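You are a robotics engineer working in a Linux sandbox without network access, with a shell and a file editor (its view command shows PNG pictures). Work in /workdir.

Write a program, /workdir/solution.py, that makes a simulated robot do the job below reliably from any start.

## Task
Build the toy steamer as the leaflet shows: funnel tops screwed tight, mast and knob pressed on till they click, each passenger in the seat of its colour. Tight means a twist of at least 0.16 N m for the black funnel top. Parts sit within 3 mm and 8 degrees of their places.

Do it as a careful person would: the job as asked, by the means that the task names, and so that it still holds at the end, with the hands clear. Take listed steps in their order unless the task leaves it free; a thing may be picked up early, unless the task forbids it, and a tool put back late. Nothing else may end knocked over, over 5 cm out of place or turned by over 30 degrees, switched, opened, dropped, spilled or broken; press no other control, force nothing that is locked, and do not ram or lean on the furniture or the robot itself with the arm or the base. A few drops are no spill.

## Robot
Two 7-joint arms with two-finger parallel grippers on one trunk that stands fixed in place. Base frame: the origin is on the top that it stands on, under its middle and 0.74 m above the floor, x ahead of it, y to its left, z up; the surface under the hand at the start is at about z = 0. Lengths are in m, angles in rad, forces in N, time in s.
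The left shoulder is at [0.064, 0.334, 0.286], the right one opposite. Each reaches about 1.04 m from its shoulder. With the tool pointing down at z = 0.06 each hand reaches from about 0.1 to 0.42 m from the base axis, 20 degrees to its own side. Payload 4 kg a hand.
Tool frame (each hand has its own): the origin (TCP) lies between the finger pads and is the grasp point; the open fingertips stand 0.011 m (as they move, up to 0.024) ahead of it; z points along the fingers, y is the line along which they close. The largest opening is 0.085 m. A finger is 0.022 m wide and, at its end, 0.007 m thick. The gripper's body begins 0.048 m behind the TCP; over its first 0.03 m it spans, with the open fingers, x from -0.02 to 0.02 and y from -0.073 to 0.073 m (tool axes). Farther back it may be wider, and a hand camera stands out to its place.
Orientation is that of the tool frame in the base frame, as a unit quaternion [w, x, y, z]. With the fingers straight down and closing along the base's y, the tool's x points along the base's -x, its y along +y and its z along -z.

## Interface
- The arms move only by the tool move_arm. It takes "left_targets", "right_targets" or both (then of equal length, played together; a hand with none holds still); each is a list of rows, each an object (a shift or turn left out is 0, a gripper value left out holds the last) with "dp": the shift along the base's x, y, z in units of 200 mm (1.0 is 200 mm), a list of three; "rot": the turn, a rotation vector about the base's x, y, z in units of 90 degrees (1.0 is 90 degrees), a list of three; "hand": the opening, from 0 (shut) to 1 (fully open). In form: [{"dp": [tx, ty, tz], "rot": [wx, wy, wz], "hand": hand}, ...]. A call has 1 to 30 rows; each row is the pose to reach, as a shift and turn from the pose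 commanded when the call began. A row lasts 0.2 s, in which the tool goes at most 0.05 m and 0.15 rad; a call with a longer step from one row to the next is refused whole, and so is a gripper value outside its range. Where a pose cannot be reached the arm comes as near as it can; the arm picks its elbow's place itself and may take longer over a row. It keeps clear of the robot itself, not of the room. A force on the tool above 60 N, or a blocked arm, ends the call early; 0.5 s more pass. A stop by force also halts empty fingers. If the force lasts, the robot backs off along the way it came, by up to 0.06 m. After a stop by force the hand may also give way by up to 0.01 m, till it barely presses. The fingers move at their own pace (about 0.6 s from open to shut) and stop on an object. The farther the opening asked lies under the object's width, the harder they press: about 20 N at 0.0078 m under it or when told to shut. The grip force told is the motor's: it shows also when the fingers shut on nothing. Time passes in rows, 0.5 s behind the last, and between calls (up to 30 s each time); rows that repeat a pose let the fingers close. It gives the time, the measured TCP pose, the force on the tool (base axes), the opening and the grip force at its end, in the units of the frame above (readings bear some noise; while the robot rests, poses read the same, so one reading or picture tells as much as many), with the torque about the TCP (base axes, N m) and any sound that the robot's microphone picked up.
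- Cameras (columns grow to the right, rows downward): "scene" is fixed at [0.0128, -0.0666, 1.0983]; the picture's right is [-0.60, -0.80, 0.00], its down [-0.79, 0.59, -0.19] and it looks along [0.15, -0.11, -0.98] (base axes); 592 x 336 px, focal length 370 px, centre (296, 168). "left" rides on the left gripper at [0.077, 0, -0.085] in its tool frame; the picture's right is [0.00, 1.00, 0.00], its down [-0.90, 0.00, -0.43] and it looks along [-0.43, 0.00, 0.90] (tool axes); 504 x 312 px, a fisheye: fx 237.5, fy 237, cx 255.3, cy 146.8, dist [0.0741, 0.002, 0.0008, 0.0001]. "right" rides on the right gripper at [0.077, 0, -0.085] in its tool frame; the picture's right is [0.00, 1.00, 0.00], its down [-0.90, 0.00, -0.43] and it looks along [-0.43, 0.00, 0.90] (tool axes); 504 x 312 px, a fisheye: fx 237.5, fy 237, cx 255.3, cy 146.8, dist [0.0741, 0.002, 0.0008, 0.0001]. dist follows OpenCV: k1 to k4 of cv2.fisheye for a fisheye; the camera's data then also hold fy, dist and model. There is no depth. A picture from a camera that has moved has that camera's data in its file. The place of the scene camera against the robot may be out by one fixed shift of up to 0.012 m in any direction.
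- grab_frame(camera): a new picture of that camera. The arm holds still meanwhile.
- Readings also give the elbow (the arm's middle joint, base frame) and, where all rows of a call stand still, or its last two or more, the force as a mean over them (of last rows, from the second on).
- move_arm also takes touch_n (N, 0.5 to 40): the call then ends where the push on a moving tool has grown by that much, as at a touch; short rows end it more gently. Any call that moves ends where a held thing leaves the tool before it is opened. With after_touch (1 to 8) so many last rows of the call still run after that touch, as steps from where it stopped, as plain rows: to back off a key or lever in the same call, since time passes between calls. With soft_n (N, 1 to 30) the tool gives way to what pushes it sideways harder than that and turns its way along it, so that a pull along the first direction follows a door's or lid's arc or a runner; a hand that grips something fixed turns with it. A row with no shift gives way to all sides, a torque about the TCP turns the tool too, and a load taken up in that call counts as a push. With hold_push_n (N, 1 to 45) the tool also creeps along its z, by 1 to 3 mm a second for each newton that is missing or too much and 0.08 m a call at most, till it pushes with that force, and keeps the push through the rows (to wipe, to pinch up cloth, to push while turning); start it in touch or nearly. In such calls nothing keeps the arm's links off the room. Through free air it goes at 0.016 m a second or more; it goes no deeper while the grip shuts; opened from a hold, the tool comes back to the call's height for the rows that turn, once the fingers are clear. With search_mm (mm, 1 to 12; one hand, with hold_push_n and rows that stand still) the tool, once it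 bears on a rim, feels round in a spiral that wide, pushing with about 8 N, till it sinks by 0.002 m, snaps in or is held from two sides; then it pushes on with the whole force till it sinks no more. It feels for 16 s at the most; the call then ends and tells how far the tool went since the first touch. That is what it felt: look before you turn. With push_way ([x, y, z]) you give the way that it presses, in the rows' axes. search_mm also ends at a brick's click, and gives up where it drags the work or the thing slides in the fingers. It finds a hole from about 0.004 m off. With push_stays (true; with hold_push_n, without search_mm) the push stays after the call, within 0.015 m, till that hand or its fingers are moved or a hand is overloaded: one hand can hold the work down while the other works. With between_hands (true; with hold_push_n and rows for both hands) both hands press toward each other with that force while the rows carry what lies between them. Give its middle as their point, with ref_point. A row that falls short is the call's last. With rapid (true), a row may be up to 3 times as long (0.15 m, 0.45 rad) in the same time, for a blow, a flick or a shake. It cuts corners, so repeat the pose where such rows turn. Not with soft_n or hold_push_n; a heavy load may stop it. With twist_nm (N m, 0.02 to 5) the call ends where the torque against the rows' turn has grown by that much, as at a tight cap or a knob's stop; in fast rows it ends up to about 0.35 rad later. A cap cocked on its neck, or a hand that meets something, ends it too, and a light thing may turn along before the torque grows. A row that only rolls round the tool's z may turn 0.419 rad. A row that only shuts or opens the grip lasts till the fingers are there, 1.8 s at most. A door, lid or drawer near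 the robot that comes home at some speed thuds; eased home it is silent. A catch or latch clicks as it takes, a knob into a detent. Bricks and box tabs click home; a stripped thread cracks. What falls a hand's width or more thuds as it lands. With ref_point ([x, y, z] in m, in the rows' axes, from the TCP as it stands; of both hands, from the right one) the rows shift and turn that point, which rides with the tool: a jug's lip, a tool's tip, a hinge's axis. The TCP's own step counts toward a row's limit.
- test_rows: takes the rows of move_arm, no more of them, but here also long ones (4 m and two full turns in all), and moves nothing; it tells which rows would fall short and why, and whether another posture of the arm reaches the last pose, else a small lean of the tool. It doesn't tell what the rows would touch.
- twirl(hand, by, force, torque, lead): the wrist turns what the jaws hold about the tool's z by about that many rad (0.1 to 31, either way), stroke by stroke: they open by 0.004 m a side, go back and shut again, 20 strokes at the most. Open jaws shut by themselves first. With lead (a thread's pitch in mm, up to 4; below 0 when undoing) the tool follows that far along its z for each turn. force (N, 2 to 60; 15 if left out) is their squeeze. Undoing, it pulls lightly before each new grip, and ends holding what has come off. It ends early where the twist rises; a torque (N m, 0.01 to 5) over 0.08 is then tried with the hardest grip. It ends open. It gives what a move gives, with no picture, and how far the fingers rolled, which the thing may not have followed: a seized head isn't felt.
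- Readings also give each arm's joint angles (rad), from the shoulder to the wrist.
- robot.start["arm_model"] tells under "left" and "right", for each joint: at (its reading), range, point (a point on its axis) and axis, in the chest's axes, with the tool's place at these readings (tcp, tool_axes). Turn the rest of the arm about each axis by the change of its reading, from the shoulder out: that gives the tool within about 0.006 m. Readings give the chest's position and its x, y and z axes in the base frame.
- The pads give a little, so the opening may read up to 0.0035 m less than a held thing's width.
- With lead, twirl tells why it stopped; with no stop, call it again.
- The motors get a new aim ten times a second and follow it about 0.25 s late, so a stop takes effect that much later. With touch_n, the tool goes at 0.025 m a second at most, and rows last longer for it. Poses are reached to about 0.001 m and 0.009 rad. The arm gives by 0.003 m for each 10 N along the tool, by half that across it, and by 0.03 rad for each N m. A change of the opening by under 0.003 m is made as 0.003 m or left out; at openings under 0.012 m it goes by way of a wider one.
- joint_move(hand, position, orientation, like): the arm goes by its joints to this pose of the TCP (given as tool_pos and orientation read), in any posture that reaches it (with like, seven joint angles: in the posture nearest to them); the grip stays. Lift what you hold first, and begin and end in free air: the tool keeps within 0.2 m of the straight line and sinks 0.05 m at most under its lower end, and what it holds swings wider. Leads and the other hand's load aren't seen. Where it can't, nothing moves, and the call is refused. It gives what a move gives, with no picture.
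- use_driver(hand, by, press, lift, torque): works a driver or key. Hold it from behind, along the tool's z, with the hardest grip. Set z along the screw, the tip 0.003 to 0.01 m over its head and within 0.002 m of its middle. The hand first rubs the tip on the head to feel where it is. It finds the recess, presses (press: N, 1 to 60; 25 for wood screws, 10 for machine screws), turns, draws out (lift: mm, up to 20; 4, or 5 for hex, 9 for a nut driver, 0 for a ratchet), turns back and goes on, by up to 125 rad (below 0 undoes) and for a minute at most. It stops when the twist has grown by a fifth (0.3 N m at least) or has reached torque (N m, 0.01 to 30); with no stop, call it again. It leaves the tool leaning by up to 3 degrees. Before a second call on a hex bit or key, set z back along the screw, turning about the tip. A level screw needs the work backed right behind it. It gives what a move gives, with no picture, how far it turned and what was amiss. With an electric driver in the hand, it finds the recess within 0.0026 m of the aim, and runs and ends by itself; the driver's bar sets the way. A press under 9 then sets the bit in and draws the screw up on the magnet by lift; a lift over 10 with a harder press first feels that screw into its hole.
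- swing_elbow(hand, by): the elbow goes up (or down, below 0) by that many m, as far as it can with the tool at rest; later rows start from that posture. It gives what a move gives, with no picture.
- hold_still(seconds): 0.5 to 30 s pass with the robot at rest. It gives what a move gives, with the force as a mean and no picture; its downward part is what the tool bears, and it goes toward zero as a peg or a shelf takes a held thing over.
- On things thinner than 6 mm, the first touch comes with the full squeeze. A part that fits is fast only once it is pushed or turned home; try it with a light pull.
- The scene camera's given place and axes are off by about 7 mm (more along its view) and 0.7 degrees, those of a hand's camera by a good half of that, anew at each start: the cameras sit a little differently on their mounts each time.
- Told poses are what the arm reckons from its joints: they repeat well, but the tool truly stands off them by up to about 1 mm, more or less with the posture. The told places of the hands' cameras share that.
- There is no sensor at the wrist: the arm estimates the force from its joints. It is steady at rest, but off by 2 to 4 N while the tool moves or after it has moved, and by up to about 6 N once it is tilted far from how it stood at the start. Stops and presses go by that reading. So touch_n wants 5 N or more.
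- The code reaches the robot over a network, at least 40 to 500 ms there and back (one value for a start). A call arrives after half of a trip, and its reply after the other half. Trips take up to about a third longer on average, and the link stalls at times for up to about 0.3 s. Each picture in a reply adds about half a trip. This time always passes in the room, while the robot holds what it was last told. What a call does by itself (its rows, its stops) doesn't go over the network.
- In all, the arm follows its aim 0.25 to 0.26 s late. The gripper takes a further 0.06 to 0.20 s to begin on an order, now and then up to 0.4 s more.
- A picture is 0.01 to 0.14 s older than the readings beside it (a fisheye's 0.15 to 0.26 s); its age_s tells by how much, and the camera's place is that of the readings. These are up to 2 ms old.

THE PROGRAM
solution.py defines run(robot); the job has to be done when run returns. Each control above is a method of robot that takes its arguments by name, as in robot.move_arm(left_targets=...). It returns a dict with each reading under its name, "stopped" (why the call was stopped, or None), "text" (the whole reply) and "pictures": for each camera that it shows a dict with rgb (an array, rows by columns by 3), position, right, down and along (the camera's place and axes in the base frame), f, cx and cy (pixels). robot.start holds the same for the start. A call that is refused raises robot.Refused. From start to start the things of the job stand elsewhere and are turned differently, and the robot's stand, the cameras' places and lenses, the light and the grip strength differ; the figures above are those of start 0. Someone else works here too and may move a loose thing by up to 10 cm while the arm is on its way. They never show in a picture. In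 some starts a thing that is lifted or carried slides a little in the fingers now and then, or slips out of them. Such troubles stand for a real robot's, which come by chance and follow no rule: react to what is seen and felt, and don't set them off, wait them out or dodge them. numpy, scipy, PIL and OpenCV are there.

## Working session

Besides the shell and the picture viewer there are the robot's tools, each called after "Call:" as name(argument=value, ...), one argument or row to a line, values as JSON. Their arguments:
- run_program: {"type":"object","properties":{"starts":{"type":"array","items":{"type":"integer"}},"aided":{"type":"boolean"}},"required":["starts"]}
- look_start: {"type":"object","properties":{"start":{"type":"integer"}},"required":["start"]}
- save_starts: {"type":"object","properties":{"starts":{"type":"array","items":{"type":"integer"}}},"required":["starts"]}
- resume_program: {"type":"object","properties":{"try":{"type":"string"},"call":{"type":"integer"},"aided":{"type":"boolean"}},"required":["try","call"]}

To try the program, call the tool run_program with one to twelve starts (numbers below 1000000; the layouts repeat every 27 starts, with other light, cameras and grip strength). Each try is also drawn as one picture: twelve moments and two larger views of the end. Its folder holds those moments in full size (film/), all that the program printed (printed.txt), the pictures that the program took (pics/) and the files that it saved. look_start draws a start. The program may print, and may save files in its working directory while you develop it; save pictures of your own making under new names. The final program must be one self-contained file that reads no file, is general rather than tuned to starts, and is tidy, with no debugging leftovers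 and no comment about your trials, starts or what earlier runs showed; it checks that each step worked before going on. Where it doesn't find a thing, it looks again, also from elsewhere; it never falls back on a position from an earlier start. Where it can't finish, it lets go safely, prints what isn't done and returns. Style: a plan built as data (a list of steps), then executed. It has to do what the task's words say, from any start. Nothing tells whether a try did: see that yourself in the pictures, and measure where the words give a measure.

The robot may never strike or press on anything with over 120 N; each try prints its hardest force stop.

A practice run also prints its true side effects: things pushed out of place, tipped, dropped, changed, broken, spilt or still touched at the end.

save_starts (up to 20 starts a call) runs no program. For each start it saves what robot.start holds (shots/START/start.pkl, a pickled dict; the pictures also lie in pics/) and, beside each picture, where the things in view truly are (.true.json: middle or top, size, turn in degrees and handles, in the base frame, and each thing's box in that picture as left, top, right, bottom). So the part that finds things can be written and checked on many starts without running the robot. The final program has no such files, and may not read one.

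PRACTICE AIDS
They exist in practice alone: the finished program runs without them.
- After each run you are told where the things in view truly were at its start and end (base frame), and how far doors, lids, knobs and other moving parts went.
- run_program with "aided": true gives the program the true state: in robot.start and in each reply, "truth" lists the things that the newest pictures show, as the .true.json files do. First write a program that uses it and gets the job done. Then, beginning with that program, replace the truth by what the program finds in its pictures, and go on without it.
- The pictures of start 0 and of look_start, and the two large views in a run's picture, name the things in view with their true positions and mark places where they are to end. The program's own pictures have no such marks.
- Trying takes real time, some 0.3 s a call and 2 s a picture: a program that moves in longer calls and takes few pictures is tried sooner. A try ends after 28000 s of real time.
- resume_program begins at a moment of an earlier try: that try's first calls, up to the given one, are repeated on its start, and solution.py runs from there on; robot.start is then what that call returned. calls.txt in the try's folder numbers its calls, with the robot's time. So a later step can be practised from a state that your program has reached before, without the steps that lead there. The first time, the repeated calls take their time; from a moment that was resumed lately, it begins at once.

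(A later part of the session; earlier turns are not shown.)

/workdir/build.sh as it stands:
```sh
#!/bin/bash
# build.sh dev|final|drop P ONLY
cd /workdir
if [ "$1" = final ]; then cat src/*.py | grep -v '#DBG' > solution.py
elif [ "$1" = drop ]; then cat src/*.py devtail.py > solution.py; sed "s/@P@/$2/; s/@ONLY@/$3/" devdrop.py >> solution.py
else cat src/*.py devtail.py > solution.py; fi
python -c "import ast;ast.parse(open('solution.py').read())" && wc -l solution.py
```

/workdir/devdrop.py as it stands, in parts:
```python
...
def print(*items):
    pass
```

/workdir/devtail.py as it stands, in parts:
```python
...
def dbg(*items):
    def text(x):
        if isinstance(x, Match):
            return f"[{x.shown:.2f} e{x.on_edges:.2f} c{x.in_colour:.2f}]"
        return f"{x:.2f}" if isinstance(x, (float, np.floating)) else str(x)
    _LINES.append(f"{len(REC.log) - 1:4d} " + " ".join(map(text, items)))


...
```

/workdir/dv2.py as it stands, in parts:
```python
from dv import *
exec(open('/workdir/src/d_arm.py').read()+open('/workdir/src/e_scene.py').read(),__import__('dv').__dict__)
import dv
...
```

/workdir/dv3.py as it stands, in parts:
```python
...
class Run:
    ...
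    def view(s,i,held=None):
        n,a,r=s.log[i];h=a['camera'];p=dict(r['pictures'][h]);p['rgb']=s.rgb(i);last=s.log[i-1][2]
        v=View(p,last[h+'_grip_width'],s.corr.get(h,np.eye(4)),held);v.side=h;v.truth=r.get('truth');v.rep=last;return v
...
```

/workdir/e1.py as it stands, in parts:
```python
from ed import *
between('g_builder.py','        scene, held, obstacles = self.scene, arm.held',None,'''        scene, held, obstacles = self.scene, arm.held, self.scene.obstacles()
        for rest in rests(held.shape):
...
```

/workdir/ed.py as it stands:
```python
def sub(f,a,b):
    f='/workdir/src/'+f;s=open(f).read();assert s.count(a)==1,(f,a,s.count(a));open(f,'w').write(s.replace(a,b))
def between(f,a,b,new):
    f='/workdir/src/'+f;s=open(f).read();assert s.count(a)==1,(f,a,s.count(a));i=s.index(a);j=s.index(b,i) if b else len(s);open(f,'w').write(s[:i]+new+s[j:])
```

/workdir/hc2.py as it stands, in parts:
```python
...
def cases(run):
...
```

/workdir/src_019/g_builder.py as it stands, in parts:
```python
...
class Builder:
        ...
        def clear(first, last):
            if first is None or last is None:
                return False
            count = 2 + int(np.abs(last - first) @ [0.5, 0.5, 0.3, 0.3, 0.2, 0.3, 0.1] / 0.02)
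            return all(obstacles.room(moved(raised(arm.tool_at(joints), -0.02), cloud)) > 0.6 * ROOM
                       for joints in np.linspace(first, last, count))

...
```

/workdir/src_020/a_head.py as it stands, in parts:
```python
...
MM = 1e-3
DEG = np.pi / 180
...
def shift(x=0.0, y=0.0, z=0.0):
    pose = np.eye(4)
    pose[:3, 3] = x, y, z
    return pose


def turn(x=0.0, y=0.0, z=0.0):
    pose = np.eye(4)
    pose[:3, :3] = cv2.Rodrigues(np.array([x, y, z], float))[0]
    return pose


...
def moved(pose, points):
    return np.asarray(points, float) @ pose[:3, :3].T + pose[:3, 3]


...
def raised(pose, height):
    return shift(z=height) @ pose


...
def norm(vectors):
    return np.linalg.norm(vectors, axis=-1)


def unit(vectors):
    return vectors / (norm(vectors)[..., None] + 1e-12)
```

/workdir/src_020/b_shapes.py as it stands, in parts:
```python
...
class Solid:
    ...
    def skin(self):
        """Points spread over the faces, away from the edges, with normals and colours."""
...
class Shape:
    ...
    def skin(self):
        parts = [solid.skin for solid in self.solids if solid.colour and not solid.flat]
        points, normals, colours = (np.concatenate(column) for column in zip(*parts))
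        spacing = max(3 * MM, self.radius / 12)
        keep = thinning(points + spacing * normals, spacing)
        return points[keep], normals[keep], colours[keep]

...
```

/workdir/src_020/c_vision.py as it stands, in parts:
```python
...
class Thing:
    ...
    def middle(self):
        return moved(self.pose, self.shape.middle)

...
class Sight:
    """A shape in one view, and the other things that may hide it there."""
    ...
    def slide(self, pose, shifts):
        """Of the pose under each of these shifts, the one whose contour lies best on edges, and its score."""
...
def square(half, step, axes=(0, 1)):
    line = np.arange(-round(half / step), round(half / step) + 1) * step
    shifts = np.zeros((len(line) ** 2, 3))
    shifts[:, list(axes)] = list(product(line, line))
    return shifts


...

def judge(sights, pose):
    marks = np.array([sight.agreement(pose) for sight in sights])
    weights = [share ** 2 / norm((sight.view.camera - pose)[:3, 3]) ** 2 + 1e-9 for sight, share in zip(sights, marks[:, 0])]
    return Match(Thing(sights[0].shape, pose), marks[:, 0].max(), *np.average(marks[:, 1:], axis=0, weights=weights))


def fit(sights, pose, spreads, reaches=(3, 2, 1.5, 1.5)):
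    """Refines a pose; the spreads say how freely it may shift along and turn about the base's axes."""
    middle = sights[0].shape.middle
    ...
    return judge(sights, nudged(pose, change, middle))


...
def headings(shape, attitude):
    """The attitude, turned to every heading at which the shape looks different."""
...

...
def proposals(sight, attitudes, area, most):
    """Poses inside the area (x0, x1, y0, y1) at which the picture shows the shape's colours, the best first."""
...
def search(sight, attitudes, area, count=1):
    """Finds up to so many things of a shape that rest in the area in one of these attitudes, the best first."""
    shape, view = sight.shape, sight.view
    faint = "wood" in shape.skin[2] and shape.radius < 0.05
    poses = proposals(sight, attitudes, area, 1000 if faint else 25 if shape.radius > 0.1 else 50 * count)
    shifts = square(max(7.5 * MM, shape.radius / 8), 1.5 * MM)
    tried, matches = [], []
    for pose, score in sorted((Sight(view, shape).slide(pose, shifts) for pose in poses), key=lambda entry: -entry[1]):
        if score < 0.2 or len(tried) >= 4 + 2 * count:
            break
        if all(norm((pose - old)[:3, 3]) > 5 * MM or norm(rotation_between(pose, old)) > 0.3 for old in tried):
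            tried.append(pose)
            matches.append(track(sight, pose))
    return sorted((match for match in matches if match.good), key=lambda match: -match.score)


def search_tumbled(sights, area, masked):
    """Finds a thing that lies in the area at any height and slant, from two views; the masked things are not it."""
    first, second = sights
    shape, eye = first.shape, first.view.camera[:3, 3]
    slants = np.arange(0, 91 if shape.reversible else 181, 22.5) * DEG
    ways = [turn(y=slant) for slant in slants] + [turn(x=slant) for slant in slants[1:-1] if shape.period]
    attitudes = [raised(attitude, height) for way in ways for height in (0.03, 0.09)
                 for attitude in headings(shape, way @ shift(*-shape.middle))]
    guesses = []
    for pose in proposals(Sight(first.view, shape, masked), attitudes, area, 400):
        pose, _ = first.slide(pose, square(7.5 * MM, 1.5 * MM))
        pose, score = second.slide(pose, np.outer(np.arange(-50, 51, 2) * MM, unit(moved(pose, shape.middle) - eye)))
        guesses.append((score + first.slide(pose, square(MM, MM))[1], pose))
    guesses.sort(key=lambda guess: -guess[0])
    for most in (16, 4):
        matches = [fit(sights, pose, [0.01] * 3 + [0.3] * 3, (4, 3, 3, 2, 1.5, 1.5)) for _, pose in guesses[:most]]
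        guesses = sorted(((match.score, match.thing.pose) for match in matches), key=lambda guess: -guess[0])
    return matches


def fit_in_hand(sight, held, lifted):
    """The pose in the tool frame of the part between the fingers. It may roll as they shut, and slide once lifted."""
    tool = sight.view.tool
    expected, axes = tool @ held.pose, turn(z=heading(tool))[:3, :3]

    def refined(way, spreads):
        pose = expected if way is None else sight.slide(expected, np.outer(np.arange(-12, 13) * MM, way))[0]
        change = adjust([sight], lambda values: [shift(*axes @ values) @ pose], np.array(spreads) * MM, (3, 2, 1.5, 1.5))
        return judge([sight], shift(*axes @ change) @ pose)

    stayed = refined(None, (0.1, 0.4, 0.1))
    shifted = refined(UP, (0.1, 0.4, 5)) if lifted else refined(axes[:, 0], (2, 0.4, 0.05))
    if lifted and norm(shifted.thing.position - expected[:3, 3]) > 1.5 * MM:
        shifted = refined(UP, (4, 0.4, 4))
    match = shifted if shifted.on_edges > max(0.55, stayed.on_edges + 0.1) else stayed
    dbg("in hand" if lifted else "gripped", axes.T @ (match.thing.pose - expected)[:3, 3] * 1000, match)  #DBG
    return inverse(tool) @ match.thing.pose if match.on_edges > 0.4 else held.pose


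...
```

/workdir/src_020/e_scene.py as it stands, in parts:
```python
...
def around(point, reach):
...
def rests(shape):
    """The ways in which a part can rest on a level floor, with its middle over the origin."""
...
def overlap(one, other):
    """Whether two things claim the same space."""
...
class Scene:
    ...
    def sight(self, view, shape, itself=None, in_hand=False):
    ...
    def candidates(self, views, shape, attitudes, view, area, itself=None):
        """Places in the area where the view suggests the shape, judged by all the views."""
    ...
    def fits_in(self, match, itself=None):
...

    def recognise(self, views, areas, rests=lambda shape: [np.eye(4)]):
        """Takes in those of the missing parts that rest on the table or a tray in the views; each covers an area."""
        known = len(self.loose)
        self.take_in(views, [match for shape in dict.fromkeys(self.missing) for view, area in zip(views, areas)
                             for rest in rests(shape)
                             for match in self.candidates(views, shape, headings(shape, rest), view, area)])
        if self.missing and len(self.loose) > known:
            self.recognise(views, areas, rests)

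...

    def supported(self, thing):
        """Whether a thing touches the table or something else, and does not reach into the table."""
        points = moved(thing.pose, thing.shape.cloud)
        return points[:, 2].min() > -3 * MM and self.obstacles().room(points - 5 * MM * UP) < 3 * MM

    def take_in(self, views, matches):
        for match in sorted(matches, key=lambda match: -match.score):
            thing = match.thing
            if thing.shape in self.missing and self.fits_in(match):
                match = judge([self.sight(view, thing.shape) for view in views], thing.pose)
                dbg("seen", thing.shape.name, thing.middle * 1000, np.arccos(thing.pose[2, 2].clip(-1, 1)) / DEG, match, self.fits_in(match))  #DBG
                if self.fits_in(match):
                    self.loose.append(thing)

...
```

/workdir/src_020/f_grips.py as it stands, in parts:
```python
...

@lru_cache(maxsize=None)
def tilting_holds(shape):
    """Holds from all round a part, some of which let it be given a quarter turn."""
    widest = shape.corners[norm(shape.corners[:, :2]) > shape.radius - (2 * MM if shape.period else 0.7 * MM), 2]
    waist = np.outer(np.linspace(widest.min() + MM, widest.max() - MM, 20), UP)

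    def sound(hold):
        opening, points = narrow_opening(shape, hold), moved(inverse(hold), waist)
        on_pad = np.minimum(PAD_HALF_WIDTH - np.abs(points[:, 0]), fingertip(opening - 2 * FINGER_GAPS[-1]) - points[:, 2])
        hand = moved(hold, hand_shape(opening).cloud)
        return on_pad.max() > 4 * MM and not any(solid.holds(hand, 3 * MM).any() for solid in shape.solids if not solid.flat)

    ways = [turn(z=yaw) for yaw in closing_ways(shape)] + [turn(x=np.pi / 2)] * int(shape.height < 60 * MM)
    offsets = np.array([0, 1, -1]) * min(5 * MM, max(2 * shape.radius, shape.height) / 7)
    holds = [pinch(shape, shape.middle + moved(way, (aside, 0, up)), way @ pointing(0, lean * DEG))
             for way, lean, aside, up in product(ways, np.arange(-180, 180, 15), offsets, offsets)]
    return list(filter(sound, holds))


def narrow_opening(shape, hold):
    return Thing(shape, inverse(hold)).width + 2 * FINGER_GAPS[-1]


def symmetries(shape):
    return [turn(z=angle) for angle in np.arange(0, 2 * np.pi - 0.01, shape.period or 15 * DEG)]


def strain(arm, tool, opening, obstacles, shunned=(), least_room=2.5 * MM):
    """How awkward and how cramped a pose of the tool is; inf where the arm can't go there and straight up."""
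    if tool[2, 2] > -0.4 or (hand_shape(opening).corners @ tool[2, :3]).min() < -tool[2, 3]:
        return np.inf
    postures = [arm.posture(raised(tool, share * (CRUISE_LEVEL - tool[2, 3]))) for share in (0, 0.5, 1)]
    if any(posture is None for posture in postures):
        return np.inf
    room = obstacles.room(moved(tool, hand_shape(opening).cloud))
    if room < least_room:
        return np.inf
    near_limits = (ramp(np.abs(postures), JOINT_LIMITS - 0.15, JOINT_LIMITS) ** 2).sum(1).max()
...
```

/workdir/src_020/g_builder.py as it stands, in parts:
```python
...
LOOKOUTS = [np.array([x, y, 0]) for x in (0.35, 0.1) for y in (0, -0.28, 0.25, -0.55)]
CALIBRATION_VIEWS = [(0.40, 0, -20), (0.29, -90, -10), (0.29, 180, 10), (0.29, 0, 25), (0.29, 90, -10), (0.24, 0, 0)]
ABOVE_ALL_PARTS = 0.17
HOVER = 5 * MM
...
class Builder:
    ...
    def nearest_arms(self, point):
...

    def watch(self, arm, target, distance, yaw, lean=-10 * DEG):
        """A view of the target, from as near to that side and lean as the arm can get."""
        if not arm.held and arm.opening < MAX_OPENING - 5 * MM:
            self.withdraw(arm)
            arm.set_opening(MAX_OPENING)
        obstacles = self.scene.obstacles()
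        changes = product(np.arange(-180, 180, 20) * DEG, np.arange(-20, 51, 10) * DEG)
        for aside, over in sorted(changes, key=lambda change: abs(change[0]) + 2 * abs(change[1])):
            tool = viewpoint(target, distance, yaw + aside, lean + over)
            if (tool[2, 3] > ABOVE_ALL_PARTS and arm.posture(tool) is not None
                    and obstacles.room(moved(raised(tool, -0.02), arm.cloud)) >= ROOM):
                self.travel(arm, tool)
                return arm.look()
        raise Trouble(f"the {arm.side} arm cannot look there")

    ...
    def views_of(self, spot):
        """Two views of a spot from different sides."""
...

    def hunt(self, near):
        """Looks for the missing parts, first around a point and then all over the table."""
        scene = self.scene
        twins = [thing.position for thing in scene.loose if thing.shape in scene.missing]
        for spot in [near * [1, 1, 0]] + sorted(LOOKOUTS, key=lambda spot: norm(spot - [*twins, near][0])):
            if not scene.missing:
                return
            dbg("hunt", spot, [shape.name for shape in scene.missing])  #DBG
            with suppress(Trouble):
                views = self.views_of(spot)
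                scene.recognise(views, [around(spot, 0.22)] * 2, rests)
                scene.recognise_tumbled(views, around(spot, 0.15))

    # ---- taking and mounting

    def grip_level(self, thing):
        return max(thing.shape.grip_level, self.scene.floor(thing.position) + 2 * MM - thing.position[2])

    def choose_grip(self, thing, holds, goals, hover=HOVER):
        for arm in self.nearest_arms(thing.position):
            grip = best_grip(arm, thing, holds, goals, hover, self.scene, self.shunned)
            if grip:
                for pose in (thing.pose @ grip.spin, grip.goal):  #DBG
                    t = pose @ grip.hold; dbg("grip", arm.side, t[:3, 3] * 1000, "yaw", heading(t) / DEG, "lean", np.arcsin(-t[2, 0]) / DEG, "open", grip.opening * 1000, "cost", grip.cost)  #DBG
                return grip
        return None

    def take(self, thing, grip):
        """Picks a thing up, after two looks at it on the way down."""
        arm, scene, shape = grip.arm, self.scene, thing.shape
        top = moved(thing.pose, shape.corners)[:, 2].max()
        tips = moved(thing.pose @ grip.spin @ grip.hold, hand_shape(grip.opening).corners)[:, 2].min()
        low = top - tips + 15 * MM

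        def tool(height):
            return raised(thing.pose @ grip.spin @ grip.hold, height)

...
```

View /workdir/v/a.png

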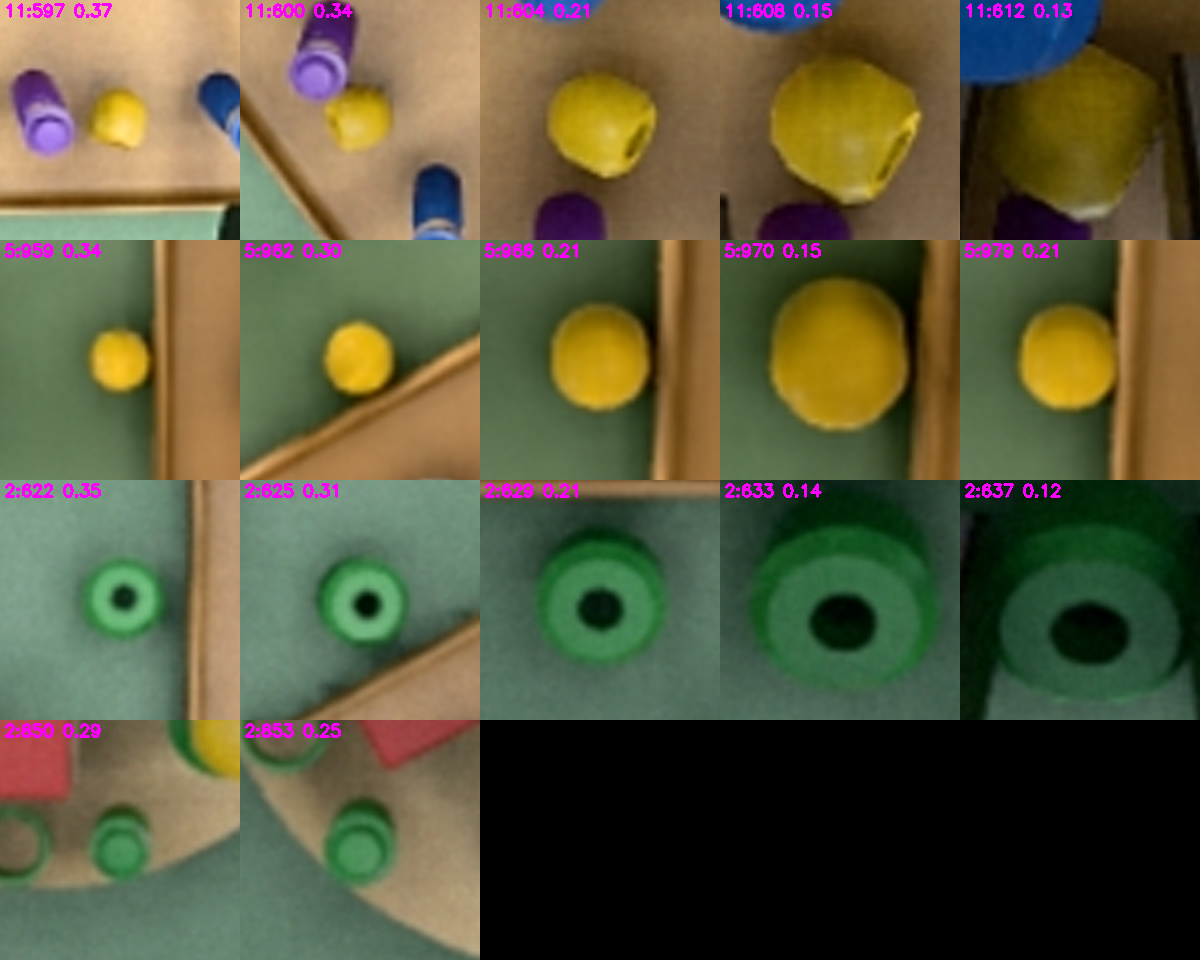

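```bash
cd /workdir; cat > /tmp/e.py <<'EOF'
from ed import *
between('c_vision.py','def search_tumbled(','def fit_in_hand(','''@lru_cache(maxsize=None)
def slants(shape):
    """Attitudes of every slant and heading, with the shape's middle at the origin."""
    angles = np.arange(0, 91 if shape.reversible else 181, 22.5) * DEG
    ways = [turn(y=angle) for angle in angles] + [turn(x=angle) for angle in angles[1:-1] if shape.period]
    return [attitude for way in ways for attitude in headings(shape, way @ shift(*-shape.middle))]


def fit_freely(sights, guesses, counts):
    """Fits so many of the best of the scored poses without bounds on their height and slant, in rounds."""
    for count in counts:
        guesses.sort(key=lambda guess: -guess[0])
        matches = [fit(sights, pose, [0.01] * 3 + [0.3] * 3, (4, 3, 3, 2, 1.5, 1.5)) for _, pose in guesses[:count]]
        guesses = [(match.score, match.thing.pose) for match in matches]
    return matches


def search_tumbled(sights, area, heights, masked, most):
    """Finds a thing that lies in the area at any slant and about these heights; the masked things are not it."""
    first, second = sights[:2]
    shape, eye = first.shape, first.view.camera[:3, 3]
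    attitudes = [raised(attitude, height) for height in heights for attitude in slants(shape)]
    guesses = []
    for pose in proposals(Sight(first.view, shape, masked), attitudes, area, most):
        pose, _ = first.slide(pose, square(7.5 * MM, 1.5 * MM))
        pose, score = second.slide(pose, np.outer(np.arange(-50, 51, 2) * MM, unit(moved(pose, shape.middle) - eye)))
        guesses.append((score + first.slide(pose, square(MM, MM))[1], pose))
    return fit_freely(sights, guesses, (most // 25, most // 100))


def turned_over(sights, thing):
    """Matches for a thing at its place, but in other attitudes."""
    poses = [shift(*thing.middle) @ attitude for attitude in slants(thing.shape)]
    return fit_freely(sights, [(judge(sights, pose).score, pose) for pose in poses], (10, 3))


''')
between('e_scene.py','    def recognise(self, views, areas','    def supported(','''    def recognise(self, views, areas):
        """Takes in those of the missing parts that stand upright on the table or a tray in the views; each covers an area."""
        known = len(self.loose)
        self.take_in(views, [match for shape in dict.fromkeys(self.missing) for view, area in zip(views, areas)
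                             for match in self.candidates(views, shape, headings(shape, np.eye(4)), view, area)])
        if self.missing and len(self.loose) > known:
            self.recognise(views, areas)

    def at_rest(self, views, shape, area):
        """Matches for a part that rests in any way on the table or a tray."""
        return [match for view in views for rest in rests(shape)
                for match in self.candidates(views, shape, headings(shape, rest), view, area) if self.fits_in(match)]

    def tumbled(self, views, shape, area, heights, most):
        """Matches for a part that lies on other things or leans against them."""
        sights = [self.sight(view, shape) for view in views]
        alike = [thing for thing in self.loose + self.mounted if set(thing.shape.skin[2]) & set(shape.skin[2])]
        return [match for first in range(len(sights))
                for match in search_tumbled(sights[first:] + sights[:first], area, heights, alike + self.fixtures, most)
                if match.good and all(norm(match.thing.middle - thing.middle) > 8 * MM for thing in alike)]

    def suspects(self, views, spot):
        """Matches for the missing parts in views of a spot, the likeliest first."""
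        for find in (lambda shape: self.at_rest(views, shape, around(spot, 0.22)),
                     lambda shape: self.tumbled(views, shape, around(spot, 0.15), (0.03, 0.09), 400)):
            yield from best_first(match for shape in dict.fromkeys(self.missing) for match in find(shape))

    def identify(self, views, suspect):
        """Takes in the part that close views show at about a suspect's place, if they show one."""
        shape, area = suspect.shape, around(suspect.middle, 0.04)
        sights = [self.sight(view, shape) for view in views]
        level = self.at_rest(views, shape, area)
        aslant = self.tumbled(views, shape, area, [suspect.middle[2]], 100)
        aslant += turned_over(sights, best_first([*level, *aslant, judge(sights, suspect.pose)])[0].thing)
        aslant = [match for match in aslant if self.supported(match.thing) and all(match.score > one.score + 0.04 for one in level)]
        dbg("identify", *[x for m in best_first(level)[:1] + best_first(aslant)[:1] for x in (m.thing.middle * 1000, np.arccos(m.thing.pose[2, 2].clip(-1, 1)) / DEG, m)])  #DBG
        self.take_in(views, best_first(match for match in level + aslant if match.score > 1.1 and self.fits_in(match))[:1])

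''')
sub('e_scene.py','for match in sorted(matches, key=lambda match: -match.score):\n            thing = match.thing','for match in best_first(matches):\n            thing = match.thing')
sub('c_vision.py','    return sorted((match for match in matches if match.good), key=lambda match: -match.score)','    return best_first(match for match in matches if match.good)')
sub('c_vision.py','def judge(sights, pose):','''def best_first(matches):
    return sorted(matches, key=lambda match: -match.score)


def judge(sights, pose):''')
between('g_builder.py','    def hunt(self, near):','    # ---- taking and mounting','''    def hunt(self, near):
        """Looks for the missing parts, first around a point and then all over the table."""
        scene, examined = self.scene, []
        twins = [thing.position for thing in scene.loose if thing.shape in scene.missing]
        for spot in [near * [1, 1, 0]] + sorted(LOOKOUTS, key=lambda spot: norm(spot - [*twins, near][0])):
            if scene.missing:
                dbg("hunt", spot, [shape.name for shape in scene.missing])  #DBG
                with suppress(Trouble):
                    self.search_spot(spot, examined)

    def search_spot(self, spot, examined):
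        """Looks at a spot, and closely at a few things there that may be missing parts and are not among the examined."""
        scene, views = self.scene, self.views_of(spot)
        most = len(examined) + len(scene.missing) + 2
        for match in scene.suspects(views, spot):
            suspect = match.thing
            if suspect.shape not in scene.missing or any(overlap(suspect, old) for old in examined if old.shape is suspect.shape):
                continue
            examined.append(suspect)
            dbg("suspect", suspect.shape.name, suspect.middle * 1000, np.arccos(suspect.pose[2, 2].clip(-1, 1)) / DEG, match)  #DBG
            if suspect.upright and suspect.shape.reversible and match.score > 1.3:
                scene.take_in(views, [match])
            else:
                self.examine(suspect, views)
            if not scene.missing or len(examined) >= most:
                return

    def examine(self, suspect, far_views):
        """Looks at a suspect closely from all round, and takes it in as it lies if it is a part."""
        arm, views = self.nearest_arms(suspect.middle)[0], []
        for yaw in np.array([-90, 0, 90, 180]) * DEG:
            with suppress(Trouble):
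                views.append(self.watch(arm, suspect.middle, 0.23, yaw, 20 * DEG, ABOVE_LOW_PARTS))
        self.scene.identify(views + far_views[len(views) // 2:], suspect)

''')
sub('g_builder.py','def watch(self, arm, target, distance, yaw, lean=-10 * DEG):','def watch(self, arm, target, distance, yaw, lean=-10 * DEG, lowest=ABOVE_ALL_PARTS):')
sub('g_builder.py','if (tool[2, 3] > ABOVE_ALL_PARTS and arm.posture','if (tool[2, 3] > lowest and arm.posture')
sub('g_builder.py','ABOVE_ALL_PARTS = 0.17','ABOVE_ALL_PARTS, ABOVE_LOW_PARTS = 0.17, 0.135')
EOF
python /tmp/e.py; python undef.py
cat > t31.py <<'EOF'
# suspects on recorded far views
exec(open('hc2.py').read())
for run in sys.argv[1:]:
  for R,i,sh,V,spot,t,S in cases(run):
    t0=time.time();out=[]
    for m in S.suspects(V,spot):
        if any(overlap(m.thing,o.thing) for o in out): continue
        out.append(m)
        if len(out)==3 or t and norm(m.thing.middle-t['centre'])<0.025: break
    print(run[4:],i,sh.name,t and np.round(np.array(t['centre'])*1000),t and t['tilt'],'%.0fs'%(time.time()-t0),*[f"| {'d%.0f'%(norm(m.thing.middle-t['centre'])*1000) if t else np.round(m.thing.middle*1000)} t{np.arccos(m.thing.pose[2,2])/DEG:.0f} {m.score:.2f}" for m in out],flush=True)
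EOF
(python t31.py 018_start0 018_start11 018_start2 > o1.txt 2>&1 &) ; timeout 560 python t31.py 018_start4 018_start5 018_start6 > o2.txt 2>&1; cat o1.txt o2.txt
```

```text
undefined set()
unused {'__getattr__'}
attrs? set()
start0 98 lifeboat [280.  44.  10.] 90 5s | d1 t90 1.12
start0 123 saloon [437. 217.  20.] 0 8s | d1 t0 1.49
start0 176 upper deck [348.  53.  15.] 9 6s | d2 t0 1.47
start0 227 wheelhouse [ 452. -423.   32.] 0 6s | d1 t0 1.34
start0 278 lifebuoy [214. 116.  11.] 0 2s | d1 t0 1.43
start0 329 mast None None 28s | [ 275. -136.   78.] t93 1.14 | [ 281. -141.  104.] t101 1.12
start0 385 blue passenger [ 279. -441.   14.] 90 8s | d1 t90 1.22
start0 543 green passenger [ 282. -250.   49.] 90 22s | d25 t20 1.10
start11 70 lifeboat [323. -80.  48.] 180 20s | d62 t5 1.17
start11 136 saloon [464. -72.  15.] 0 6s | d1 t0 1.52
start11 284 cabin [314. -14.  57.] 88 19s | d4 t89 1.19
start11 590 knob None None 2s | [ 223. -527.   16.] t0 1.44 | [ 223. -527.   16.] t0 1.44 | [ 223. -527.   16.] t0 1.44
start11 729 purple passenger [ 230. -494.   30.] 0 9s | d1 t0 1.49
start2 69 lifeboat [314.  32.   8.] 0 7s | d1 t0 1.43
start2 122 upper deck [458. -33.   4.] 0 7s | d2 t0 1.50
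start2 147 cabin [308. 352.  21.] 88 2s | d1 t90 1.27
start2 616 basket None None 2s | [ 372. -351.    8.] t0 1.48 | [ 372. -351.    8.] t0 1.48 | [ 372. -351.    8.] t0 1.48
start2 757 blue passenger [422.  59.   9.] 90 8s | d1 t90 1.25
start2 843 green passenger [ 264. -256.   65.] 0 20s | d12 t178 1.42
start4 69 lifeboat [426. -20.  10.] 90 9s | d1 t90 1.20
start4 245 cabin [321. 189.  26.] 88 5s | d2 t90 1.00
start4 714 funnel None None 2s
start4 951 funnel band [ 303. -240.  100.] 0 5s | d1 t2 1.60
start4 1086 mast None None 11s | [ 373. -354.    8.] t90 1.50 | [ 373. -354.    8.] t90 1.49 | [ 373. -354.    8.] t90 1.49
start4 1119 blue passenger [ 400. -132.    9.] 90 10s | d1 t90 1.24
start5 68 lifeboat [314.  41.  48.] 0 6s | d150 t90 1.09 | d176 t180 1.07 | d176 t180 1.05
start5 168 lifeboat [268. -38.  50.] 90 22s | d6 t168 1.12
start5 294 saloon [399.  53.  15.] 180 7s | d1 t0 1.39
start5 488 cabin [298.  45.  59.] 24 19s | d4 t31 1.36
start5 644 lifebuoy None None 2s | [230.  86.  17.] t90 1.44 | [230.  86.  17.] t90 1.43 | [230.  86.  17.] t90 1.43
start5 735 mast None None 11s | [ 323. -232.   58.] t180 1.36 | [ 401. -323.    8.] t90 1.13 | [ 402. -323.    8.] t90 1.13
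start5 865 basket [ 454. -478.   18.] 90 2s | d2 t90 1.35
start5 952 knob None None 3s | [ 310. -311.   11.] t0 1.59 | [ 310. -311.   11.] t0 1.59 | [ 310. -311.   11.] t90 1.37
start5 1052 purple passenger [ 174. -271.    9.] 90 9s | d1 t90 1.22
start5 1177 yellow passenger [ 455. -206.    9.] 90 9s | d1 t90 1.18
start6 140 saloon [422.  88.  28.] 7 6s | d3 t0 1.45
start6 216 upper deck [359. 125.  17.] 1 8s | d1 t0 1.59
start6 269 cabin [308. -55.  69.] 100 20s | d9 t80 1.23
start6 303 wheelhouse [ 371. -418.   33.] 90 24s | d5 t89 1.06
start6 681 funnel [323.  97.  22.] 0 3s | d1 t0 1.54
start6 734 funnel [138. 162.  14.] 90 2s | d2 t90 1.41
start6 831 funnel band [ 265. -326.   14.] 90 2s | d2 t90 1.43
start6 856 lifebuoy None None 2s | [275.  56.   5.] t0 1.49 | [275.  56.   5.] t0 1.48 | [275.  56.   5.] t0 1.48
start6 909 mast None None 14s | [ 254. -607.   13.] t90 1.22 | [ 254. -382.   13.] t90 1.12 | [ 496. -451.   64.] t180 1.05
```

```bash
cd /workdir; cat > /tmp/e.py <<'EOF'
from ed import *
sub('g_builder.py','''            if suspect.shape not in scene.missing or any(overlap(suspect, old) for old in examined if old.shape is suspect.shape):
                continue
''','''            known = any(old.shape is suspect.shape and norm(old.middle - suspect.middle) < 0.02 for old in examined)
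            if known or suspect.shape not in scene.missing:
                continue
''')
EOF
python /tmp/e.py
cat > t32.py <<'EOF'
# smoke test of identify with the far views
exec(open('hc2.py').read())
for run in sys.argv[1:]:
  for R,i,sh,V,spot,t,S in cases(run):
    if i not in (98,543,590,616,843,284): continue
    t0=time.time();m=next(S.suspects(V,spot));t1=time.time();DBG.clear();S.identify(V,m.thing)
    print(run[4:],i,sh.name,t and np.round(np.array(t['centre'])*1000),t and t['tilt'],'%.0fs'%(time.time()-t1),[[ms(x) if isinstance(x,Match) else x for x in d] for d in DBG],flush=True)
EOF
(python t32.py 018_start0 > o1.txt 2>&1 &) ; timeout 560 python t32.py 018_start11 018_start2 > o2.txt 2>&1; cat o1.txt o2.txt
```

```text
start0 98 lifeboat [280.  44.  10.] 90 18s [['identify', array([282.69,  36.38,   9.5 ]), np.float64(90.0), '[0.78 e0.66 c0.79]'], ['seen', 'lifeboat', array([282.69,  36.38,   9.5 ]), np.float64(90.0), '[0.78 e0.66 c0.79]', True]]
start0 543 green passenger [ 282. -250.   49.] 90 8s [['identify', array([ 264.79, -245.25,   42.45]), np.float64(122.61741467263343), '[0.83 e0.56 c0.59]']]
start11 284 cabin [314. -14.  57.] 88 14s [['identify', array([312.64, -12.33,  60.59]), np.float64(89.0987428537773), '[1.00 e0.77 c0.69]'], ['seen', 'cabin', array([312.64, -12.33,  60.59]), np.float64(89.0987428537773), '[1.00 e0.77 c0.69]', True]]
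start11 590 knob None None 8s [['identify', array([ 224.43, -527.35,   15.8 ]), np.float64(90.0), '[1.00 e0.89 c0.95]', array([ 221.44, -528.91,   12.16]), np.float64(35.04154886808126), '[1.00 e0.94 c0.98]'], ['seen', 'knob', array([ 221.44, -528.91,   12.16]), np.float64(35.04154886808126), '[1.00 e0.94 c0.98]', True]]
start2 616 basket None None 5s [['identify', array([ 372.  , -351.48,    7.8 ]), np.float64(0.0), '[1.00 e0.88 c1.00]'], ['seen', 'basket', array([ 372.  , -351.48,    7.8 ]), np.float64(0.0), '[1.00 e0.88 c1.00]', True]]
start2 843 green passenger [ 264. -256.   65.] 0 8s [['identify', array([ 264.57, -256.24,   52.64]), np.float64(177.7577495637746), '[0.56 e0.96 c0.80]'], ['seen', 'green passenger', array([ 264.57, -256.24,   52.64]), np.float64(177.7577495637746), '[0.56 e0.96 c0.80]', True]]
```

```bash
cd /workdir; ./build.sh drop 0.3 "a,e,o,u"; grep -c . solution.py
```

```text
2155 solution.py
1763
```

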